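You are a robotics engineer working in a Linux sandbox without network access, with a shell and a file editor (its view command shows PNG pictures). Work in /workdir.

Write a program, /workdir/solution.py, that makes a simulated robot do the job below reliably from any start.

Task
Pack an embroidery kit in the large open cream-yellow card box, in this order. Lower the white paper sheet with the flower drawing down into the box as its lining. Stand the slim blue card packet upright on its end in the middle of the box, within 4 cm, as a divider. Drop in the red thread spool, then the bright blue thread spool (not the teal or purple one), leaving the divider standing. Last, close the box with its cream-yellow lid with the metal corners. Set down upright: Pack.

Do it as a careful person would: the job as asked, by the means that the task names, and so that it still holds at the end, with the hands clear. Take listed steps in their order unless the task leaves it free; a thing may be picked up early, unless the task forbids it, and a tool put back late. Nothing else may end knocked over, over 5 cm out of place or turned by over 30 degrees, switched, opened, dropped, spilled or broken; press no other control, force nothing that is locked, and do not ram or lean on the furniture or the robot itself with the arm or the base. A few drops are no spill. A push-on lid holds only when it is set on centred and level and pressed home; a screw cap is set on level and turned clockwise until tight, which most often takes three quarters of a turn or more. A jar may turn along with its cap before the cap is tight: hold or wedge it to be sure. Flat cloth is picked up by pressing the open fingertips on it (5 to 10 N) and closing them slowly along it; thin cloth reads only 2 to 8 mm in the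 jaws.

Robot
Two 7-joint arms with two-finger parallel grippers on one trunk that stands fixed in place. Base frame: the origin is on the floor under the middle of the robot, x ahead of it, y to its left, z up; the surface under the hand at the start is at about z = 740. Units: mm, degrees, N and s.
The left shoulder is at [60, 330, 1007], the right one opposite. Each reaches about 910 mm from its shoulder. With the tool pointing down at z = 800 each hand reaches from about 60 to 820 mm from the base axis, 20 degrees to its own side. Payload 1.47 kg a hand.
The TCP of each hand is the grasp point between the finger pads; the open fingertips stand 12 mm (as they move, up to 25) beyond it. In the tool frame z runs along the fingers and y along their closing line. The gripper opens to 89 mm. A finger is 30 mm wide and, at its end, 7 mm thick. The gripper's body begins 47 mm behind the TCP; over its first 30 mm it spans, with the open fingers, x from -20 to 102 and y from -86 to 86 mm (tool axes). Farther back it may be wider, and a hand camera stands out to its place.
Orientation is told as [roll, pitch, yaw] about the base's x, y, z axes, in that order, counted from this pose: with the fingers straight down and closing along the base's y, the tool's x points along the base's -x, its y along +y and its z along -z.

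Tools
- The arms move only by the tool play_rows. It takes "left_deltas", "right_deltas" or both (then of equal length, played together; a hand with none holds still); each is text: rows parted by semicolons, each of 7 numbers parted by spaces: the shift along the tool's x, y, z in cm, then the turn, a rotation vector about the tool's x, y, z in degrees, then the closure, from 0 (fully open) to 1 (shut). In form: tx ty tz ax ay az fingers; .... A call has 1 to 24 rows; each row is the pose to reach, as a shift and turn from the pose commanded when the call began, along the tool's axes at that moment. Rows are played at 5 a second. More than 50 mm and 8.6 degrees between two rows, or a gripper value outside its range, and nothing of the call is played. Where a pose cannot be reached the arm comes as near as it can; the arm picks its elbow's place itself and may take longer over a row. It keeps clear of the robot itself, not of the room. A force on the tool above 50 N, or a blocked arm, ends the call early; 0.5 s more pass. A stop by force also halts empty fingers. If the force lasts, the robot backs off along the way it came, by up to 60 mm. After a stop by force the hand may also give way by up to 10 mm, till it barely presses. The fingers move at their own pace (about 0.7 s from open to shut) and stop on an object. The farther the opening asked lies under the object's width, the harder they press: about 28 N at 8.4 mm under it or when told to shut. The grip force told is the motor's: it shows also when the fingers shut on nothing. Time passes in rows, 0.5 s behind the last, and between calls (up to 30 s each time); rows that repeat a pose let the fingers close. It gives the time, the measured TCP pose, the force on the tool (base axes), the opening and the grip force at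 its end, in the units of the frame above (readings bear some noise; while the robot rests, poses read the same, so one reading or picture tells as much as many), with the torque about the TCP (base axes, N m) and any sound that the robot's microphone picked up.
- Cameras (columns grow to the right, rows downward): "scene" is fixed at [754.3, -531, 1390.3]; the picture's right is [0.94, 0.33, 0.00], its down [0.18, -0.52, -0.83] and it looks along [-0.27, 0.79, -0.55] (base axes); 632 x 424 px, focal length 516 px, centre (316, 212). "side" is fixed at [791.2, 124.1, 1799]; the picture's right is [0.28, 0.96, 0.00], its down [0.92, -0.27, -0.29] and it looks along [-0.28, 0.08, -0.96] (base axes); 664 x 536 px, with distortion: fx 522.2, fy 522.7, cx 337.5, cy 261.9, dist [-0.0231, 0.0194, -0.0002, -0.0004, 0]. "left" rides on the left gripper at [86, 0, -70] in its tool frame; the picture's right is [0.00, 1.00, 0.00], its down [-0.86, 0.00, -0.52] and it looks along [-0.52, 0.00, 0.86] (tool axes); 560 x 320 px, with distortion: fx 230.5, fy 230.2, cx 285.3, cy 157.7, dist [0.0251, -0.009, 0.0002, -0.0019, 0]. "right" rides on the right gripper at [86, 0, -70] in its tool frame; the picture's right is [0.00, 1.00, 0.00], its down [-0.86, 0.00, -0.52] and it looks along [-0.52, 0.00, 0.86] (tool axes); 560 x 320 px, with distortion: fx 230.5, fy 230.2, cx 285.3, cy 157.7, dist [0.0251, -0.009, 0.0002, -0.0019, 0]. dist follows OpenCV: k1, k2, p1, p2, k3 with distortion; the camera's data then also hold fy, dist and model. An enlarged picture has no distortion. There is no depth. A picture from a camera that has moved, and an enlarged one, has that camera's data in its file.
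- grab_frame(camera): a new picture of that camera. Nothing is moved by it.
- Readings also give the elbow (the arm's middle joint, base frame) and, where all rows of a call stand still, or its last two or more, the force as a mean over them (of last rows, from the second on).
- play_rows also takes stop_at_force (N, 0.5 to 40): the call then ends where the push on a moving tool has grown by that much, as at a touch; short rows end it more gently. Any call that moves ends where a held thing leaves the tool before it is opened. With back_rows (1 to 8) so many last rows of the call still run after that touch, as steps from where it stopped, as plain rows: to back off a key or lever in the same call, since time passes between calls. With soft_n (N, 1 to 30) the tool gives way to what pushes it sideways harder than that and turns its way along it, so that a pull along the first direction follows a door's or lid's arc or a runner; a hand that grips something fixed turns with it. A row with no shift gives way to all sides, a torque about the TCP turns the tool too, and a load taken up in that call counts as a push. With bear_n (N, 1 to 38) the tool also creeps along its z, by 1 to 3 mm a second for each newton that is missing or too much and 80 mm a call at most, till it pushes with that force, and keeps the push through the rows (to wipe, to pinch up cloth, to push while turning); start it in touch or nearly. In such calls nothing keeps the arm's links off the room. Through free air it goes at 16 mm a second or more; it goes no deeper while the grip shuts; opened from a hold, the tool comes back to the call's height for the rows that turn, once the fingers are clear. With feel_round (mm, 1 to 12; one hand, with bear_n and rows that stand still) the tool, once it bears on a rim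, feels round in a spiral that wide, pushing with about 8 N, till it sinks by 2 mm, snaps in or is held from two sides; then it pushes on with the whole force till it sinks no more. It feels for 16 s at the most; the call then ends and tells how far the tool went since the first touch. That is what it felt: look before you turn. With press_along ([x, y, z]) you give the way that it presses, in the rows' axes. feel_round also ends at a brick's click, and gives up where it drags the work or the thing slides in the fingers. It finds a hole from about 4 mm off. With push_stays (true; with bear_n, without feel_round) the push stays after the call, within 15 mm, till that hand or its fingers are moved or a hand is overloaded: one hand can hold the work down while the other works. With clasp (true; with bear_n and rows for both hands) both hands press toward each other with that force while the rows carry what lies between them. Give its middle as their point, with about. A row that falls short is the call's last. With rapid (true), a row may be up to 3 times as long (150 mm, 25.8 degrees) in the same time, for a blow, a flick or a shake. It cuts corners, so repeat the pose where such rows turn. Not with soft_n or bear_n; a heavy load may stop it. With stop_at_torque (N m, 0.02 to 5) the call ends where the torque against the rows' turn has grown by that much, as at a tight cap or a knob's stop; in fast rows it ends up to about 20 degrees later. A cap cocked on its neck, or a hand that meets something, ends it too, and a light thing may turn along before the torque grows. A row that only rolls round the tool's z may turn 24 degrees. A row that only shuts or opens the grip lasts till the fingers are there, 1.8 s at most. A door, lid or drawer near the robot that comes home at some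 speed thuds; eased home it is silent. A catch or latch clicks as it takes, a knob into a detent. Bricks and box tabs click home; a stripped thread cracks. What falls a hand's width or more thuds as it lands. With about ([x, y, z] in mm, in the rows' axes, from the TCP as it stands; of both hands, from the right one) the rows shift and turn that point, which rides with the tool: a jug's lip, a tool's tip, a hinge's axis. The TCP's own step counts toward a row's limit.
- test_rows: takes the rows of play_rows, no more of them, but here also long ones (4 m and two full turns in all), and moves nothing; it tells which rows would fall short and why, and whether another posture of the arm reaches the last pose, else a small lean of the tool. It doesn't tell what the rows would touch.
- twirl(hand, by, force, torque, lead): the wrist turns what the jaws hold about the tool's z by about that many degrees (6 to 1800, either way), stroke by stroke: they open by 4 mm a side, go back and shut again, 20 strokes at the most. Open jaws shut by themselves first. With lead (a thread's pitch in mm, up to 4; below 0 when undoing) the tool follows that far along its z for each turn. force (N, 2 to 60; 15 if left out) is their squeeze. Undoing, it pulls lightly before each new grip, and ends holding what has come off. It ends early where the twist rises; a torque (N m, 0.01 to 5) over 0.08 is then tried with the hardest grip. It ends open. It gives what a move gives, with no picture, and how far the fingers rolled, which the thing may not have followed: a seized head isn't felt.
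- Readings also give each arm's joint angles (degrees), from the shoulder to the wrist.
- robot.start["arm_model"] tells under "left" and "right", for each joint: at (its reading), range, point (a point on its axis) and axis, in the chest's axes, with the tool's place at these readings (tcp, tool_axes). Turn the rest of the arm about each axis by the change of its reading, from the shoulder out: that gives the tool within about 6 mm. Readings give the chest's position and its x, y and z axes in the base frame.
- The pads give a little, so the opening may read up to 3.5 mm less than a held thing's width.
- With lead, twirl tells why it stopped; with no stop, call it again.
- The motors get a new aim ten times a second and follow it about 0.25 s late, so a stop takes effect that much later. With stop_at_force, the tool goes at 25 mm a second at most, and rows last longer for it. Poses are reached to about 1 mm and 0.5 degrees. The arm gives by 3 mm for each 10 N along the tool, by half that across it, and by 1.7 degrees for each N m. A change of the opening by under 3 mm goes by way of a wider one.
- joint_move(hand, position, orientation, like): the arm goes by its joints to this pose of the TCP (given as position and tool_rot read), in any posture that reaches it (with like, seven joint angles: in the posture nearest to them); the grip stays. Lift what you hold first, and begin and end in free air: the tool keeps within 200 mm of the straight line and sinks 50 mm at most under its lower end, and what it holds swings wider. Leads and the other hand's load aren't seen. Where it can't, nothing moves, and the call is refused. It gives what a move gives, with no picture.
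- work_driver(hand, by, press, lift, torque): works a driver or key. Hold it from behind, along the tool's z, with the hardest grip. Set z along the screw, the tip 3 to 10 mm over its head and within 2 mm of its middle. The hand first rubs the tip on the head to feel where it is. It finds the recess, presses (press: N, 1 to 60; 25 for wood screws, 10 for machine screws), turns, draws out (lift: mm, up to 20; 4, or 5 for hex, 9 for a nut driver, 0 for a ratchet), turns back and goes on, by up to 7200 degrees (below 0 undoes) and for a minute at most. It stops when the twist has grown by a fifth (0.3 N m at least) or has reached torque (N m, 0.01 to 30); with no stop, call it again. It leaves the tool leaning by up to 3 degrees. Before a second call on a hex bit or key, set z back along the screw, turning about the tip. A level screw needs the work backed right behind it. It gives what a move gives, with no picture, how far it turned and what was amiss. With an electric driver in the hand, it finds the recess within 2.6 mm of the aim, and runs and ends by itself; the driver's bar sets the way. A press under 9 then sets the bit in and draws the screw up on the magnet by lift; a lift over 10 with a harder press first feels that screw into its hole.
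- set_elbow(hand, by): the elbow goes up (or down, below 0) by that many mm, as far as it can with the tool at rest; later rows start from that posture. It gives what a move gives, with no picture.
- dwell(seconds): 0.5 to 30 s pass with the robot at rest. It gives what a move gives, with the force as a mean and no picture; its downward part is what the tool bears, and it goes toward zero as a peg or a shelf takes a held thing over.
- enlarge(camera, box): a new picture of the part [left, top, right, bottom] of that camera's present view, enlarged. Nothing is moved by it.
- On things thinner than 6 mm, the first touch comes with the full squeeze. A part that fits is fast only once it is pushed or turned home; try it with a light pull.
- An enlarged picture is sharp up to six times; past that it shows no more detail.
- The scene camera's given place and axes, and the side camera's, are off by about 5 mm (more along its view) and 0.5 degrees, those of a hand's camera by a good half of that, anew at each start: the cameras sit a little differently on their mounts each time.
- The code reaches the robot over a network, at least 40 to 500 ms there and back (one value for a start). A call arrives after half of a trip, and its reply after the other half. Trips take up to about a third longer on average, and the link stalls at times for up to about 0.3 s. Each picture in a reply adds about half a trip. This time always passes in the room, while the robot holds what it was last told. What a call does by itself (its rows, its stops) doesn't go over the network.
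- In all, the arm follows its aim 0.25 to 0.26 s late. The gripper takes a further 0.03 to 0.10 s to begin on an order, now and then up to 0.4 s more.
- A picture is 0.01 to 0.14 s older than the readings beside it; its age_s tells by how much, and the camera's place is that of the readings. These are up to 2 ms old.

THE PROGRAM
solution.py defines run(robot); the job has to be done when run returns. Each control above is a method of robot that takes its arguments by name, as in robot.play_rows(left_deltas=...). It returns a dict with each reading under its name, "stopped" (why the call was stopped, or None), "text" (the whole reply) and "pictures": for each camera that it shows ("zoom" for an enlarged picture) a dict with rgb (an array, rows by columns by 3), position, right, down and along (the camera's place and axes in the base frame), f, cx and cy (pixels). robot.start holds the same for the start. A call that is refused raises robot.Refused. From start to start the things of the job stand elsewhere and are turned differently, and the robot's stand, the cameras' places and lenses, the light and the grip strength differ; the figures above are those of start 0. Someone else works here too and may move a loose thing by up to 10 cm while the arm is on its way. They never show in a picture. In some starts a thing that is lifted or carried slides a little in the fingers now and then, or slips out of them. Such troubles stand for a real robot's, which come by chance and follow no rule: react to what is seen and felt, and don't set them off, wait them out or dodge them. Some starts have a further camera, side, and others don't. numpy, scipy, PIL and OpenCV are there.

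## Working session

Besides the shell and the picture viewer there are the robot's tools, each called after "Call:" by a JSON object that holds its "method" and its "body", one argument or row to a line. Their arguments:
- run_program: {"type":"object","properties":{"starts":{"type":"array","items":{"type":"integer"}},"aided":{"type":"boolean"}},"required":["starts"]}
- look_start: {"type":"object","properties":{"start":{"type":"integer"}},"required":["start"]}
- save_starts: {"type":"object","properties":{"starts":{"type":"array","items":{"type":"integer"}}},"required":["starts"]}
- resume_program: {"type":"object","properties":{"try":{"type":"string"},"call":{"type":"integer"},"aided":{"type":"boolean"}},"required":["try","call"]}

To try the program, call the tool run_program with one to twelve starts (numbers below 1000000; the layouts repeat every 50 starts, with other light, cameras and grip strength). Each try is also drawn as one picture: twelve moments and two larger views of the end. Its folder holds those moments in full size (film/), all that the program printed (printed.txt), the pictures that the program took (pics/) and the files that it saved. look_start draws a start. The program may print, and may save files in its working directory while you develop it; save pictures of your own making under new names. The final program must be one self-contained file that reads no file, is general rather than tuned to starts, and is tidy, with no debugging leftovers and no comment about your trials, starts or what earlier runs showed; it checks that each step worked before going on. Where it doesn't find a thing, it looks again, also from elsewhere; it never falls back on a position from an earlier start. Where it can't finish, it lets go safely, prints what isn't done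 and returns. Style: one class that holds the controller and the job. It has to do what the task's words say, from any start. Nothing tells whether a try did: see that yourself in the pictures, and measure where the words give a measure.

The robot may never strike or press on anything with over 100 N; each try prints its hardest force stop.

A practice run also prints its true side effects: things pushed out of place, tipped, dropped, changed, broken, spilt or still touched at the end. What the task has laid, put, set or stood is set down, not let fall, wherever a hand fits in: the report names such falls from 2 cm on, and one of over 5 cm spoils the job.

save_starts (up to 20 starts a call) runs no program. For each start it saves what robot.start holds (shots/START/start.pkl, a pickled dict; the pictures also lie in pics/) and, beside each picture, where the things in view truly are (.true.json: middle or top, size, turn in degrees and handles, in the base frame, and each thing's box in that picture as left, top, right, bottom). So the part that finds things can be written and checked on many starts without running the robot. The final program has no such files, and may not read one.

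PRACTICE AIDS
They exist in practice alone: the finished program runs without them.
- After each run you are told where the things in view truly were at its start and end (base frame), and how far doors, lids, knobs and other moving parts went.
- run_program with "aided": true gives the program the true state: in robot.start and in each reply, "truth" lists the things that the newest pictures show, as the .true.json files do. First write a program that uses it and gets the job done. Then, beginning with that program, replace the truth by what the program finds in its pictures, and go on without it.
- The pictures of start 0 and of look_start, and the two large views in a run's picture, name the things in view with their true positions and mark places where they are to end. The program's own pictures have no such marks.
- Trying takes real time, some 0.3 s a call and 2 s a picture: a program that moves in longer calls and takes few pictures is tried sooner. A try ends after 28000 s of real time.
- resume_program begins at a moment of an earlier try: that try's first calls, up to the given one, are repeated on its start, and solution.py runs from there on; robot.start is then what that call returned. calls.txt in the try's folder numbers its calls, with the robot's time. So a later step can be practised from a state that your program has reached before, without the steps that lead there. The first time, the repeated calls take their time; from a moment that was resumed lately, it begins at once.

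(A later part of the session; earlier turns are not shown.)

Call:
{"method": "run_program", "body": {
  "starts": [150,151,152,153,154,156,158,159,161,173],
  "aided": true
}}

```text
start 150: the program ran to its end; ended at 166 s after 74 calls; force stops 0; side effects: none; picture: runs/063_start150/film.png
truly, at the start (base frame, mm): pattern sheet middle [480.0, 300.0, 740.0]; cream storage box middle [740.0, 220.0, 802.0], turned 0.0 degrees; bead pack middle [566.0, 535.0, 795.0], turned 170.0 degrees; cream storage box top [740.0, 220.0, 744.0], turned 0.0 degrees; thread spool middle [450.0, 450.0, 755.0], turned -105.0 degrees; thread spool middle [450.0, 530.0, 755.0], turned -105.0 degrees; cream storage box lid middle [430.0, 0.0, 835.0], turned 0.0 degrees; archive box lid middle [430.0, 0.0, 806.0], turned 0.0 degrees; archive box middle [430.0, 0.0, 778.0], turned 0.0 degrees
truly, at the end (base frame, mm): pattern sheet middle [480.0, 300.0, 740.0]; cream storage box middle [740.0, 220.0, 802.0], turned 0.0 degrees; bead pack middle [566.0, 535.0, 795.0], turned 170.0 degrees; cream storage box top [740.0, 220.0, 744.0], turned 0.0 degrees; thread spool middle [450.0, 450.0, 755.0], turned -105.0 degrees; thread spool middle [450.0, 530.0, 755.0], turned -105.0 degrees; cream storage box lid middle [506.0, 54.0, 816.0], turned 1.0 degrees; teal iron dial middle [996.0, 102.0, 830.0], turned to 0.0 degrees (shut 0.0, open 270.0); teal iron middle [996.0, 102.0, 824.0], turned 82.0 degrees; archive box lid middle [430.0, 0.0, 806.0], turned 0.0 degrees
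truly, parts that move: teal iron dial turns from 0 (shut) to 270 (open) degrees: 0 at the start, 0 to 0 on the way, 0 at the end
f 0.23 landed [504.  52. 910.] yaw 0.0 tilt 0; lid-box [-234. -166.   14.] 10
the lid is not to be seen

start 151: the program ran to its end; ended at 127 s after 69 calls; force stops 0; side effects: none; picture: runs/063_start151/film.png
truly, at the start (base frame, mm): pattern sheet middle [480.0, 250.0, 740.0]; cream storage box middle [729.0, 134.0, 802.0], turned 13.0 degrees; bead pack middle [428.0, 536.0, 795.0], turned 161.0 degrees; cream storage box top [729.0, 134.0, 744.0], turned 13.0 degrees; thread spool middle [450.0, 400.0, 755.0], turned -105.0 degrees; thread spool middle [450.0, 480.0, 755.0], turned -105.0 degrees; cream storage box lid middle [430.0, -50.0, 835.0], turned 0.0 degrees; archive box lid middle [430.0, -50.0, 806.0], turned 0.0 degrees; archive box middle [430.0, -50.0, 778.0], turned 0.0 degrees
truly, at the end (base frame, mm): pattern sheet middle [480.0, 250.0, 740.0]; cream storage box middle [748.0, 126.0, 802.0], turned 13.0 degrees; bead pack middle [428.0, 536.0, 795.0], turned 161.0 degrees; cream storage box top [748.0, 126.0, 744.0], turned 13.0 degrees; thread spool middle [450.0, 400.0, 755.0], turned -105.0 degrees; thread spool middle [450.0, 480.0, 755.0], turned -105.0 degrees; cream storage box lid middle [748.0, 126.0, 851.0], turned 13.0 degrees; archive box lid middle [430.0, -50.0, 806.0], turned 0.0 degrees; teal iron dial middle [996.0, 52.0, 830.0], turned to 0.0 degrees (shut 0.0, open 270.0)
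truly, parts that move: teal iron dial turns from 0 (shut) to 270 (open) degrees: 0 at the start, 0 to 0 on the way, 0 at the end
f 0.97 landed [722. 132. 911.] yaw 12.0 tilt 1; lid-box [ 0.  0. 49.] 0

start 152: the program ran to its end; ended at 125 s after 68 calls; force stops 0; side effects: none; picture: runs/063_start152/film.png
truly, at the start (base frame, mm): pattern sheet middle [480.0, 200.0, 740.0]; cream storage box middle [741.0, 58.0, 802.0], turned -1.0 degrees; bead pack middle [493.0, 566.0, 795.0], turned 110.0 degrees; cream storage box top [741.0, 58.0, 744.0], turned -1.0 degrees; thread spool middle [450.0, 350.0, 755.0], turned -105.0 degrees; thread spool middle [450.0, 430.0, 755.0], turned -105.0 degrees; cream storage box lid middle [430.0, -100.0, 835.0], turned 0.0 degrees; archive box lid middle [430.0, -100.0, 806.0], turned 0.0 degrees; archive box middle [430.0, -100.0, 778.0], turned 0.0 degrees
truly, at the end (base frame, mm): pattern sheet middle [480.0, 200.0, 740.0]; cream storage box middle [756.0, 44.0, 802.0], turned -1.0 degrees; bead pack middle [493.0, 566.0, 795.0], turned 110.0 degrees; cream storage box top [756.0, 44.0, 744.0], turned -1.0 degrees; thread spool middle [450.0, 350.0, 755.0], turned -105.0 degrees; thread spool middle [450.0, 430.0, 755.0], turned -105.0 degrees; cream storage box lid middle [756.0, 44.0, 851.0], turned -1.0 degrees; teal iron dial middle [996.0, 2.0, 830.0], turned to 0.0 degrees (shut 0.0, open 270.0); archive box lid middle [430.0, -100.0, 806.0], turned 0.0 degrees; teal iron middle [996.0, 2.0, 824.0], turned 82.0 degrees
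truly, parts that move: teal iron dial turns from 0 (shut) to 270 (open) degrees: 0 at the start, 0 to 0 on the way, 0 at the end
f 0.96 landed [728.  51. 910.] yaw -1.0 tilt 1; lid-box [ 0.  0. 49.] 0

start 153: the program ran to its end; ended at 396 s after 183 calls; force stops 3, the hardest at 50 N; side effects: none; picture: runs/063_start153/film.png
truly, at the start (base frame, mm): pattern sheet middle [430.0, 300.0, 740.0]; cream storage box middle [694.0, 172.0, 802.0], turned -6.0 degrees; bead pack middle [317.0, 538.0, 795.0], turned 60.0 degrees; cream storage box top [694.0, 172.0, 744.0], turned -6.0 degrees; thread spool middle [400.0, 450.0, 755.0], turned -105.0 degrees; thread spool middle [400.0, 530.0, 755.0], turned -105.0 degrees; cream storage box lid middle [380.0, 0.0, 835.0], turned 0.0 degrees; archive box lid middle [380.0, 0.0, 806.0], turned 0.0 degrees; archive box middle [380.0, 0.0, 778.0], turned 0.0 degrees; lint roller middle [560.0, 710.0, 766.0], turned -85.0 degrees
truly, at the end (base frame, mm): pattern sheet middle [430.0, 300.0, 740.0]; cream storage box middle [696.0, 171.0, 802.0], turned -6.0 degrees; bead pack middle [317.0, 538.0, 795.0], turned 60.0 degrees; cream storage box top [696.0, 171.0, 744.0], turned -6.0 degrees; thread spool middle [400.0, 450.0, 755.0], turned -105.0 degrees; thread spool middle [400.0, 530.0, 755.0], turned -105.0 degrees; cream storage box lid middle [544.0, 92.0, 865.0], turned -2.0 degrees; archive box lid middle [394.0, -2.0, 806.0], turned 3.0 degrees; archive box middle [393.0, -3.0, 778.0], turned 2.0 degrees; embroidery hoop middle [773.0, 502.0, 744.0], turned 40.0 degrees; bobbin middle [875.0, 355.0, 746.0], turned -90.0 degrees; bobbin middle [865.0, 400.0, 746.0],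 turned -90.0 degrees; lint roller middle [560.0, 710.0, 766.0], turned -85.0 degrees; sponge middle [650.0, 660.0, 756.0]
truly, parts that move: teal iron dial turns from 0 (shut) to 270 (open) degrees: 0 at the start, 0 to 0 on the way, 0 at the end
f 0.52 landed [540.  88. 910.] yaw -3.0 tilt 0; lid-box [-152.  -79.   63.] 10
the lid does not go on

start 154: the program ran to its end; ended at 125 s after 66 calls; force stops 0; side effects: none; picture: runs/063_start154/film.png
truly, at the start (base frame, mm): pattern sheet middle [430.0, 300.0, 740.0]; cream storage box middle [660.0, 212.0, 802.0], turned -176.0 degrees; bead pack middle [490.0, 554.0, 795.0], turned -163.0 degrees; cream storage box top [660.0, 212.0, 744.0], turned -176.0 degrees; thread spool middle [400.0, 450.0, 755.0], turned -105.0 degrees; thread spool middle [400.0, 530.0, 755.0], turned -105.0 degrees; cream storage box lid middle [380.0, 0.0, 835.0], turned 0.0 degrees; archive box lid middle [380.0, 0.0, 806.0], turned 0.0 degrees; archive box middle [380.0, 0.0, 778.0], turned 0.0 degrees
truly, at the end (base frame, mm): pattern sheet middle [430.0, 300.0, 740.0]; cream storage box middle [676.0, 201.0, 802.0], turned -176.0 degrees; bead pack middle [490.0, 554.0, 795.0], turned -163.0 degrees; cream storage box top [676.0, 201.0, 744.0], turned -176.0 degrees; thread spool middle [400.0, 450.0, 755.0], turned -105.0 degrees; thread spool middle [400.0, 530.0, 755.0], turned -105.0 degrees; cream storage box lid middle [675.0, 201.0, 851.0], turned 4.0 degrees; archive box lid middle [380.0, 0.0, 806.0], turned 0.0 degrees
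truly, parts that move: teal iron dial turns from 0 (shut) to 270 (open) degrees: 0 at the start, 0 to 0 on the way, 0 at the end
f 0.51 landed [523. 108. 911.] yaw 2.0 tilt 1; lid-box [-1.  0. 49.] 0

start 156: the program ran to its end; ended at 145 s after 70 calls; force stops 0; side effects: none; picture: runs/063_start156/film.png
truly, at the start (base frame, mm): pattern sheet middle [430.0, 250.0, 740.0]; cream storage box middle [710.0, 131.0, 802.0], turned -179.0 degrees; bead pack middle [480.0, 507.0, 795.0], turned -162.0 degrees; cream storage box top [710.0, 131.0, 744.0], turned -179.0 degrees; thread spool middle [400.0, 400.0, 755.0], turned -105.0 degrees; thread spool middle [400.0, 480.0, 755.0], turned -105.0 degrees; cream storage box lid middle [380.0, -50.0, 835.0], turned 0.0 degrees; archive box lid middle [380.0, -50.0, 806.0], turned 0.0 degrees; archive box middle [380.0, -50.0, 778.0], turned 0.0 degrees
truly, at the end (base frame, mm): pattern sheet middle [430.0, 250.0, 740.0]; cream storage box middle [725.0, 119.0, 802.0], turned -179.0 degrees; bead pack middle [480.0, 507.0, 795.0], turned -162.0 degrees; cream storage box top [725.0, 119.0, 744.0], turned -179.0 degrees; thread spool middle [400.0, 400.0, 755.0], turned -105.0 degrees; thread spool middle [400.0, 480.0, 755.0], turned -105.0 degrees; cream storage box lid middle [725.0, 119.0, 851.0], turned 1.0 degrees; teal iron dial middle [946.0, 52.0, 830.0], turned to 0.0 degrees (shut 0.0, open 270.0); teal iron middle [946.0, 52.0, 824.0], turned 82.0 degrees; thread spool middle [920.0, 250.0, 768.0], turned -90.0 degrees
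truly, parts that move: teal iron dial turns from 0 (shut) to 270 (open) degrees: 0 at the start, 0 to 0 on the way, 0 at the end
f 0.75 landed [626.  85. 910.] yaw 1.0 tilt 0; lid-box [ 0.  0. 49.] 0

start 158: the program ran to its end; ended at 245 s after 104 calls; force stops 0; side effects: none; picture: runs/063_start158/film.png
truly, at the start (base frame, mm): pattern sheet middle [380.0, 300.0, 740.0]; cream storage box middle [636.0, 159.0, 802.0], turned 177.0 degrees; bead pack middle [586.0, 497.0, 795.0], turned -71.0 degrees; cream storage box top [636.0, 159.0, 744.0], turned 177.0 degrees; thread spool middle [350.0, 450.0, 755.0], turned -105.0 degrees; thread spool middle [350.0, 530.0, 755.0], turned -105.0 degrees; cream storage box lid middle [330.0, 0.0, 835.0], turned 0.0 degrees; archive box lid middle [330.0, 0.0, 806.0], turned 0.0 degrees; archive box middle [330.0, 0.0, 778.0], turned 0.0 degrees; lint roller middle [510.0, 710.0, 766.0], turned -85.0 degrees
truly, at the end (base frame, mm): pattern sheet middle [380.0, 300.0, 740.0]; cream storage box middle [649.0, 167.0, 802.0], turned 178.0 degrees; bead pack middle [586.0, 497.0, 795.0], turned -71.0 degrees; cream storage box top [649.0, 167.0, 744.0], turned 178.0 degrees; thread spool middle [350.0, 450.0, 755.0], turned -105.0 degrees; thread spool middle [350.0, 530.0, 755.0], turned -105.0 degrees; cream storage box lid middle [644.0, 167.0, 866.0], turned -2.0 degrees; archive box lid middle [330.0, 0.0, 806.0], turned 0.0 degrees
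truly, parts that move: teal iron dial turns from 0 (shut) to 270 (open) degrees: 0 at the start, 0 to 0 on the way, 0 at the end
f 0.29 landed [424.  48. 879.] yaw -1.0 tilt 22; lid-box [-5.  0. 64.] 7

start 159: the program ran to its end; ended at 319 s after 155 calls; force stops 1, the hardest at 59 N; side effects: none; picture: runs/063_start159/film.png
truly, at the start (base frame, mm): pattern sheet middle [430.0, 200.0, 740.0]; cream storage box middle [679.0, 151.0, 802.0], turned 95.0 degrees; bead pack middle [424.0, 570.0, 795.0], turned -133.0 degrees; cream storage box top [679.0, 151.0, 744.0], turned 95.0 degrees; thread spool middle [400.0, 350.0, 755.0], turned -105.0 degrees; thread spool middle [400.0, 430.0, 755.0], turned -105.0 degrees; cream storage box lid middle [380.0, -100.0, 835.0], turned 0.0 degrees; archive box lid middle [380.0, -100.0, 806.0], turned 0.0 degrees; archive box middle [380.0, -100.0, 778.0], turned 0.0 degrees; lint roller middle [560.0, 610.0, 766.0], turned -85.0 degrees; sponge middle [650.0, 560.0, 756.0]
truly, at the end (base frame, mm): pattern sheet middle [430.0, 200.0, 740.0]; cream storage box middle [669.0, 56.0, 802.0], turned 95.0 degrees; bead pack middle [424.0, 570.0, 795.0], turned -133.0 degrees; cream storage box top [669.0, 56.0, 744.0], turned 95.0 degrees; thread spool middle [400.0, 350.0, 755.0], turned -105.0 degrees; thread spool middle [400.0, 430.0, 755.0], turned -105.0 degrees; cream storage box lid middle [553.0, 47.0, 865.0], turned 56.0 degrees; teal iron dial middle [946.0, 2.0, 830.0], turned to 0.0 degrees (shut 0.0, open 270.0); thread spool middle [920.0, 200.0, 768.0], turned -90.0 degrees; bobbin middle [875.0, 255.0, 746.0], turned -90.0 degrees; bobbin middle [865.0, 300.0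, 746.0], turned -90.0 degrees; thread spool middle [940.0, 255.0, 768.0], turned -90.0 degrees; teal iron middle [946.0, 2.0, 824.0], turned 82.0 degrees; thread spool middle [925.0, 310.0, 768.0], turned -90.0 degrees; embroidery hoop middle [773.0, 402.0, 744.0], turned 40.0 degrees
truly, parts that move: teal iron dial turns from 0 (shut) to 270 (open) degrees: 0 at the start, 0 to 0 on the way, 0 at the end
f 0.59 landed [554.  45. 913.] yaw 57.0 tilt 1; lid-box [-116.   -9.   63.] 13
the lid is not to be seen

start 161: the program ran to its end; ended at 144 s after 68 calls; force stops 0; side effects: none; picture: runs/063_start161/film.png
truly, at the start (base frame, mm): pattern sheet middle [430.0, 250.0, 740.0]; cream storage box middle [690.0, 170.0, 802.0], turned 0.0 degrees; bead pack middle [524.0, 502.0, 795.0], turned -145.0 degrees; cream storage box top [690.0, 170.0, 744.0], turned 0.0 degrees; thread spool middle [400.0, 400.0, 755.0], turned -105.0 degrees; thread spool middle [400.0, 480.0, 755.0], turned -105.0 degrees; cream storage box lid middle [380.0, -50.0, 835.0], turned 0.0 degrees; archive box lid middle [380.0, -50.0, 806.0], turned 0.0 degrees; archive box middle [380.0, -50.0, 778.0], turned 0.0 degrees
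truly, at the end (base frame, mm): pattern sheet middle [430.0, 250.0, 740.0]; cream storage box middle [705.0, 157.0, 802.0], turned 0.0 degrees; bead pack middle [524.0, 502.0, 795.0], turned -145.0 degrees; cream storage box top [705.0, 157.0, 744.0], turned 0.0 degrees; thread spool middle [400.0, 400.0, 755.0], turned -105.0 degrees; thread spool middle [400.0, 480.0, 755.0], turned -105.0 degrees; cream storage box lid middle [706.0, 157.0, 851.0], turned 0.0 degrees; teal iron dial middle [946.0, 52.0, 830.0], turned to 0.0 degrees (shut 0.0, open 270.0)
truly, parts that move: teal iron dial turns from 0 (shut) to 270 (open) degrees: 0 at the start, 0 to 0 on the way, 0 at the end
f 0.85 landed [645. 137. 910.] yaw 0.0 tilt 1; lid-box [ 1.  0. 49.] 0

start 173: the program ran to its end; ended at 511 s after 241 calls; force stops 1, the hardest at 50 N; side effects: none; picture: runs/063_start173/film.png
truly, at the start (base frame, mm): pattern sheet middle [380.0, 300.0, 740.0]; cream storage box middle [639.0, 251.0, 802.0], turned 88.0 degrees; bead pack middle [302.0, 361.0, 795.0], turned 106.0 degrees; cream storage box top [639.0, 251.0, 744.0], turned 88.0 degrees; thread spool middle [350.0, 450.0, 755.0], turned -105.0 degrees; thread spool middle [350.0, 530.0, 755.0], turned -105.0 degrees; cream storage box lid middle [330.0, 0.0, 835.0], turned 0.0 degrees; archive box lid middle [330.0, 0.0, 806.0], turned 0.0 degrees; archive box middle [330.0, 0.0, 778.0], turned 0.0 degrees; lint roller middle [510.0, 710.0, 766.0], turned -85.0 degrees; sponge middle [600.0, 660.0, 756.0]
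truly, at the end (base frame, mm): pattern sheet middle [380.0, 300.0, 740.0]; cream storage box middle [654.0, 235.0, 802.0], turned 87.0 degrees; bead pack middle [302.0, 361.0, 795.0], turned 106.0 degrees; cream storage box top [654.0, 235.0, 744.0], turned 87.0 degrees; thread spool middle [350.0, 450.0, 755.0], turned -105.0 degrees; thread spool middle [350.0, 530.0, 755.0], turned -105.0 degrees; cream storage box lid middle [475.0, 91.0, 858.0], turned 48.0 degrees; archive box lid middle [328.0, -2.0, 806.0], turned 0.0 degrees; archive box middle [327.0, -2.0, 778.0], turned 0.0 degrees; bobbin middle [825.0, 355.0, 746.0], turned -90.0 degrees; teal iron dial middle [896.0, 102.0, 830.0], turned to 0.0 degrees (shut 0.0, open 270.0); thread spool middle [870.0, 300.0, 768.0], turned -90.0 degrees; bobbin middle [815.0, 400.0, 746.0], turned -90.0 degrees; teal iron middle [896.0, 102.0, 824.0], turned 82.0 degrees; embroidery hoop middle [723.0, 503.0, 744.0], turned 40.0 degrees; thread spool middle [890.0, 355.0, 768.0], turned -90.0 degrees
truly, parts that move: teal iron dial turns from 0 (shut) to 270 (open) degrees: 0 at the start, 0 to 0 on the way, 0 at the end
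f 0.48 landed [479. 119. 913.] yaw 42.0 tilt 2; lid-box [-179. -144.   56.] 11
the lid does not go on
```

```bash
cd /workdir && for s in 150 151 152 153 154 156 158 159 161 173; do echo "== $s"; awk '/DROPPED/{f=1} f' runs/063_start$s/log.txt | grep "TRUE lid\|see lid\|MISS" | head -4 | cut -c1-150; done; echo; awk '/DROPPED/{f=1} f' runs/063_start158/log.txt | grep -v "TRUE box" | tail -32 | cut -c1-160; cat sv.py
```

```text
== 150
  91.8 #38    TRUE lid [506.  54. 816.] 1.0 tilt 10
 102.9 #44 MISS lid [11]
 106.9 #46 MISS lid [12]
 112.5 #48 MISS lid [13]
== 151
  92.3 #45    TRUE lid [723. 132. 910.] 12.0 tilt 0
  93.3 #46    TRUE lid [733. 135. 910.] 13.0 tilt 0
  95.2 #47    TRUE lid [714. 147. 906.] 13.0 tilt 5
  96.2 #48    TRUE lid [713. 147. 901.] 13.0 tilt 6
== 152
  92.2 #44    TRUE lid [743.  58. 911.] 0.0 tilt 0
  94.1 #45    TRUE lid [728.  74. 905.] 0.0 tilt 6
  95.0 #46    TRUE lid [727.  74. 901.] 0.0 tilt 6
  96.0 #47    TRUE lid [727.  74. 897.] 0.0 tilt 6
== 153
  88.1 #40    TRUE lid [538.  88. 865.] -4.0 tilt 10
  97.1 #45 MISS lid [11]
 100.8 #47 see lid [12] [578.   74.7 756. ] 176 m 0.56 s 0.46 err [  40.   -13.3 -109.    -0.2] cpu 0.77
 136.6 #63 MISS lid [17]
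== 154
  86.0 #40    TRUE lid [572. 143. 911.] 3.0 tilt 0
  87.8 #41    TRUE lid [617. 178. 911.] 4.0 tilt 0
  89.6 #42    TRUE lid [661. 213. 909.] 4.0 tilt 0
  91.4 #43    TRUE lid [645. 227. 906.] 5.0 tilt 5
== 156
 103.1 #45    TRUE lid [679. 113. 910.] 1.0 tilt 0
 104.7 #46    TRUE lid [711. 132. 909.] 2.0 tilt 0
 106.8 #47    TRUE lid [695. 146. 907.] 1.0 tilt 5
 108.0 #48    TRUE lid [695. 147. 901.] 1.0 tilt 6
== 158
  95.4 #38    TRUE lid [428.  48. 860.] -1.0 tilt 11
 104.9 #43 MISS lid [11]
 109.1 #45 MISS lid [12]
 114.6 #47 MISS lid [13]
== 159
  92.9 #44    TRUE lid [549.  43. 865.] 56.0 tilt 13
 103.8 #50 MISS lid [11]
 107.9 #52 MISS lid [12]
 112.8 #54 MISS lid [13]
== 161
 104.2 #44    TRUE lid [692. 170. 909.] 0.0 tilt 0
 106.2 #45    TRUE lid [677. 186. 905.] 0.0 tilt 5
 107.5 #46    TRUE lid [677. 186. 901.] 0.0 tilt 6
 108.7 #47    TRUE lid [677. 186. 897.] 0.0 tilt 6
== 173
 136.4 #70    TRUE lid [480. 115. 858.] 42.0 tilt 11
 148.6 #76 MISS lid [18]
 152.5 #78 MISS lid [19]
 158.1 #80 MISS lid [20]

 183.5 #76 carry [626.  150.8 872.2] sq 22.14 [ 0.5 -0.2  1.8] d 347.52 [27 10  3] [-34 -14   5] 65.1 64.8
 184.8 #77    TRUE lid [624. 149. 894.] -4.0 tilt 16
 184.8 #77 carry [625.9 150.6 869.3] sq 21.25 [-1.  -0.9  4. ] d 347.68 [18 33  0] [-30  14  -2] 65.5 64.8
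 187.5 #78    TRUE lid [635. 159. 894.] -3.0 tilt 14
 187.5 #78 carry [635.9 160.6 867.7] sq 21.39 [-0.6 -0.2  1.9] d 347.21 [24 10  4] [-32  -6  -9] 65.4 64.8
 189.2 #79    TRUE lid [641. 164. 894.] -3.0 tilt 14
 189.2 #79 carry [642.7 165.6 867.6] sq 22.88 [-1.3 -1.3  0.9] d 347.23 [23  5 -3] [-28   6   5] 65.4 64.8
 190.5 #80    TRUE lid [642. 165. 890.] -3.0 tilt 14
 190.5 #80 carry [643.4 165.8 863.5] sq 21.45 [-1.5  0.4  1. ] d 346.97 [25 -1  0] [-30   6  -8] 65.4 64.8
 191.9 #81    TRUE lid [642. 165. 887.] -3.0 tilt 13
 191.9 #81 carry [642.5 166.4 861.1] sq 22.62 [-2.2 -0.8  0.2] d 347.01 [ 26 -10  -4] [-29   3   8] 65.4 64.8
 193.2 #82    TRUE lid [642. 165. 884.] -3.0 tilt 12
 193.2 #82 carry [642.8 165.5 858.2] sq 21.97 [0.1 0.5 1. ] d 347.41 [23 -5 -3] [-28   1  -1] 65.4 64.8
 194.5 #83    TRUE lid [642. 166. 880.] -3.0 tilt 11
 194.5 #83 carry [642.4 166.2 854. ] sq 21.34 [-0.4 -0.7  0. ] d 346.98 [24 -5 -3] [-30   7  13] 65.4 64.8
 196.1 #84    TRUE lid [643. 166. 878.] -2.0 tilt 10
 196.1 #84 carry [643.1 165.6 851.8] sq 22.28 [-0.5 -0.3  0.6] d 347.4 [22  6 12] [-28  -2   2] 65.4 64.8
 197.4 #85    TRUE lid [644. 166. 874.] -2.0 tilt 10
 197.4 #85 carry [643.5 166.1 847.9] sq 22.59 [-0.1 -0.9 -0.6] d 347.02 [22  9  7] [-26   8  -1] 65.4 65.4
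 199.3 #86    TRUE lid [644. 166. 871.] -3.0 tilt 9
 199.3 #86 carry [642.3 165.5 844.3] sq 22.45 [-1.1 -0.9  2.4] d 347.01 [27 19 10] [-20  16  -1] 65.4 65.4
 200.6 #87    TRUE lid [645. 166. 868.] -2.0 tilt 7
 200.6 #87 carry [642.6 166.3 841.2] sq 22.36 [-1.9  0.7  4.7] d 346.9 [25 20 12] [-15  17 -19] 65.4 66.1
 202.9 #88   stop stopped in row 7 (right hand): the force on the tool changed by as muc [656.2 340.3 864.4] [0.3 1.7 0.2] open 63.5
 202.9 #88 carry [644.9 165.7 838.5] sq 1.28 [ 1.   0.8 -0.4] d 349.27 [-3  1 -2] [8 1 6] 63.5 64.3
 202.9 #88 nest (-1, 9) True
 216.4 #94 MISS lid [21]
 220.6 #96 MISS lid [22]
 226.3 #98 MISS lid [23]
 232.7 #100 MISS lid [24]
 238.9 #102 MISS lid [25]
 244.3 #104 see lid [26] [637.3 169.  851. ] 178 m 0.61 s 0.28 err [ -6.7   2.  -15.   -0.1] cpu 0.05
"""sv.py run:view[,view..] ... : draw views with masks and the believed outlines"""
from ph import *
ims=[]; masks=('box','packet','red spool','blue spool') if '-m' in sys.argv else ()
for a in sys.argv[1:]:
    if a[0]=='-': continue
    r,ns=a.split(':'); r=r.replace('_','_start')
    for n in ns.split(','):
        k,v=full(vf(r,int(n))); ims.append(draw(k,v,[(n,t) for n,t in k.things.items() if n!='sheet'] if '-n' not in sys.argv else [],masks=masks,size=(480,274) if '-l' not in sys.argv else (700,400)))
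mont(ims,3 if '-l' not in sys.argv else 2)
```

```bash
cd /workdir && python sv.py -n 063_150:11,12,13 063_153:11,12,13 063_159:11,12,13 063_158:21,22,23
```

```text
(no output)
```

View /workdir/m.png

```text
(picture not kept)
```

```bash
cd /workdir && cat src/*.py > solution.py && cp solution.py final_v1.py && python -c "import solution" && grep -c "" solution.py && grep -n "truth\|open(" solution.py
```

```text
1334
```

Call:
{"method": "run_program", "body": {
  "starts": [162,163,164,165]
}}

```text
start 162: the program ran to its end; ended at 448 s after 229 calls; force stops 0; side effects: none; picture: runs/064_start162/film.png
truly, at the start (base frame, mm): pattern sheet middle [430.0, 250.0, 740.0]; cream storage box middle [690.0, 170.0, 802.0], turned 0.0 degrees; bead pack middle [565.0, 494.0, 795.0], turned -44.0 degrees; cream storage box top [690.0, 170.0, 744.0], turned 0.0 degrees; thread spool middle [400.0, 400.0, 755.0], turned -105.0 degrees; thread spool middle [400.0, 480.0, 755.0], turned -105.0 degrees; cream storage box lid middle [380.0, -50.0, 835.0], turned 0.0 degrees; archive box lid middle [380.0, -50.0, 806.0], turned 0.0 degrees; archive box middle [380.0, -50.0, 778.0], turned 0.0 degrees; lint roller middle [560.0, 660.0, 766.0], turned -85.0 degrees
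truly, at the end (base frame, mm): pattern sheet middle [710.0, 164.0, 753.0]; cream storage box middle [723.0, 166.0, 802.0], turned 1.0 degrees; bead pack middle [718.0, 150.0, 799.0], turned -180.0 degrees; cream storage box top [723.0, 166.0, 744.0], turned 1.0 degrees; thread spool middle [723.0, 82.0, 759.0], turned 1.0 degrees; thread spool middle [717.0, 255.0, 759.0], turned 4.0 degrees; cream storage box lid middle [722.0, 166.0, 851.0], turned 1.0 degrees; lint roller middle [560.0, 660.0, 766.0], turned -85.0 degrees
truly, parts that move: teal iron dial turns from 0 (shut) to 270 (open) degrees: 0 at the start, 0 to 0 on the way, 0 at the end
The kit is packed and the box is closed.

start 163: the program ran to its end; ended at 346 s after 144 calls; force stops 0; side effects: none; picture: runs/064_start163/film.png
truly, at the start (base frame, mm): pattern sheet middle [430.0, 300.0, 740.0]; cream storage box middle [690.0, 174.0, 802.0], turned 3.0 degrees; bead pack middle [630.0, 545.0, 795.0], turned 127.0 degrees; cream storage box top [690.0, 174.0, 744.0], turned 3.0 degrees; thread spool middle [400.0, 450.0, 755.0], turned -105.0 degrees; thread spool middle [400.0, 530.0, 755.0], turned -105.0 degrees; cream storage box lid middle [380.0, 0.0, 835.0], turned 0.0 degrees; archive box lid middle [380.0, 0.0, 806.0], turned 0.0 degrees; lint roller middle [560.0, 710.0, 766.0], turned -85.0 degrees; archive box middle [380.0, 0.0, 778.0], turned 0.0 degrees
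truly, at the end (base frame, mm): pattern sheet middle [681.0, 182.0, 747.0]; cream storage box middle [697.0, 181.0, 802.0], turned 3.0 degrees; bead pack middle [696.0, 168.0, 799.0], turned 3.0 degrees; cream storage box top [697.0, 181.0, 744.0], turned 3.0 degrees; thread spool middle [671.0, 103.0, 759.0], turned 19.0 degrees; thread spool middle [692.0, 281.0, 759.0], turned 3.0 degrees; cream storage box lid middle [698.0, 181.0, 851.0], turned 3.0 degrees; lint roller middle [560.0, 710.0, 766.0], turned -85.0 degrees
truly, parts that move: teal iron dial turns from 0 (shut) to 270 (open) degrees: 0 at the start, 0 to 0 on the way, 0 at the end
The kit is packed and the box is closed.

start 164: the program ran to its end; ended at 357 s after 173 calls; force stops 0; side effects: none; picture: runs/064_start164/film.png
truly, at the start (base frame, mm): pattern sheet middle [430.0, 250.0, 740.0]; cream storage box middle [725.0, 139.0, 802.0], turned 2.0 degrees; bead pack middle [542.0, 355.0, 795.0], turned -104.0 degrees; cream storage box top [725.0, 139.0, 744.0], turned 2.0 degrees; thread spool middle [400.0, 400.0, 755.0], turned -105.0 degrees; thread spool middle [400.0, 480.0, 755.0], turned -105.0 degrees; cream storage box lid middle [380.0, -50.0, 835.0], turned 0.0 degrees; archive box lid middle [380.0, -50.0, 806.0], turned 0.0 degrees; archive box middle [380.0, -50.0, 778.0], turned 0.0 degrees; lint roller middle [560.0, 660.0, 766.0], turned -85.0 degrees
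truly, at the end (base frame, mm): pattern sheet middle [754.0, 148.0, 749.0]; cream storage box middle [735.0, 146.0, 802.0], turned 2.0 degrees; bead pack middle [733.0, 137.0, 799.0], turned -179.0 degrees; cream storage box top [735.0, 146.0, 744.0], turned 2.0 degrees; thread spool middle [710.0, 81.0, 759.0], turned 2.0 degrees; thread spool middle [672.0, 258.0, 759.0], turned 146.0 degrees; cream storage box lid middle [735.0, 146.0, 851.0], turned 2.0 degrees; lint roller middle [560.0, 660.0, 766.0], turned -85.0 degrees
truly, parts that move: teal iron dial turns from 0 (shut) to 270 (open) degrees: 0 at the start, 0 to 0 on the way, 0 at the end
The kit is packed and the box is closed.

start 165: the program ran to its end; ended at 342 s after 153 calls; force stops 0; side effects: none; picture: runs/064_start165/film.png
truly, at the start (base frame, mm): pattern sheet middle [380.0, 300.0, 740.0]; cream storage box middle [667.0, 220.0, 802.0], turned -177.0 degrees; bead pack middle [360.0, 642.0, 795.0], turned 152.0 degrees; cream storage box top [667.0, 220.0, 744.0], turned -177.0 degrees; thread spool middle [350.0, 450.0, 755.0], turned -105.0 degrees; thread spool middle [350.0, 530.0, 755.0], turned -105.0 degrees; cream storage box lid middle [330.0, 0.0, 835.0], turned 0.0 degrees; archive box lid middle [330.0, 0.0, 806.0], turned 0.0 degrees; archive box middle [330.0, 0.0, 778.0], turned 0.0 degrees; lint roller middle [510.0, 710.0, 766.0], turned -85.0 degrees
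truly, at the end (base frame, mm): pattern sheet middle [680.0, 228.0, 755.0]; cream storage box middle [675.0, 227.0, 802.0], turned -177.0 degrees; bead pack middle [676.0, 210.0, 799.0], turned 3.0 degrees; cream storage box top [675.0, 227.0, 744.0], turned -177.0 degrees; thread spool middle [680.0, 147.0, 759.0], turned 3.0 degrees; thread spool middle [667.0, 311.0, 759.0], turned 4.0 degrees; cream storage box lid middle [676.0, 227.0, 851.0], turned 3.0 degrees; lint roller middle [510.0, 710.0, 766.0], turned -85.0 degrees; order card middle [660.0, -525.0, 740.0], turned -90.0 degrees
truly, parts that move: teal iron dial turns from 0 (shut) to 270 (open) degrees: 0 at the start, 0 to 0 on the way, 0 at the end
The kit is packed and the box is closed.
```

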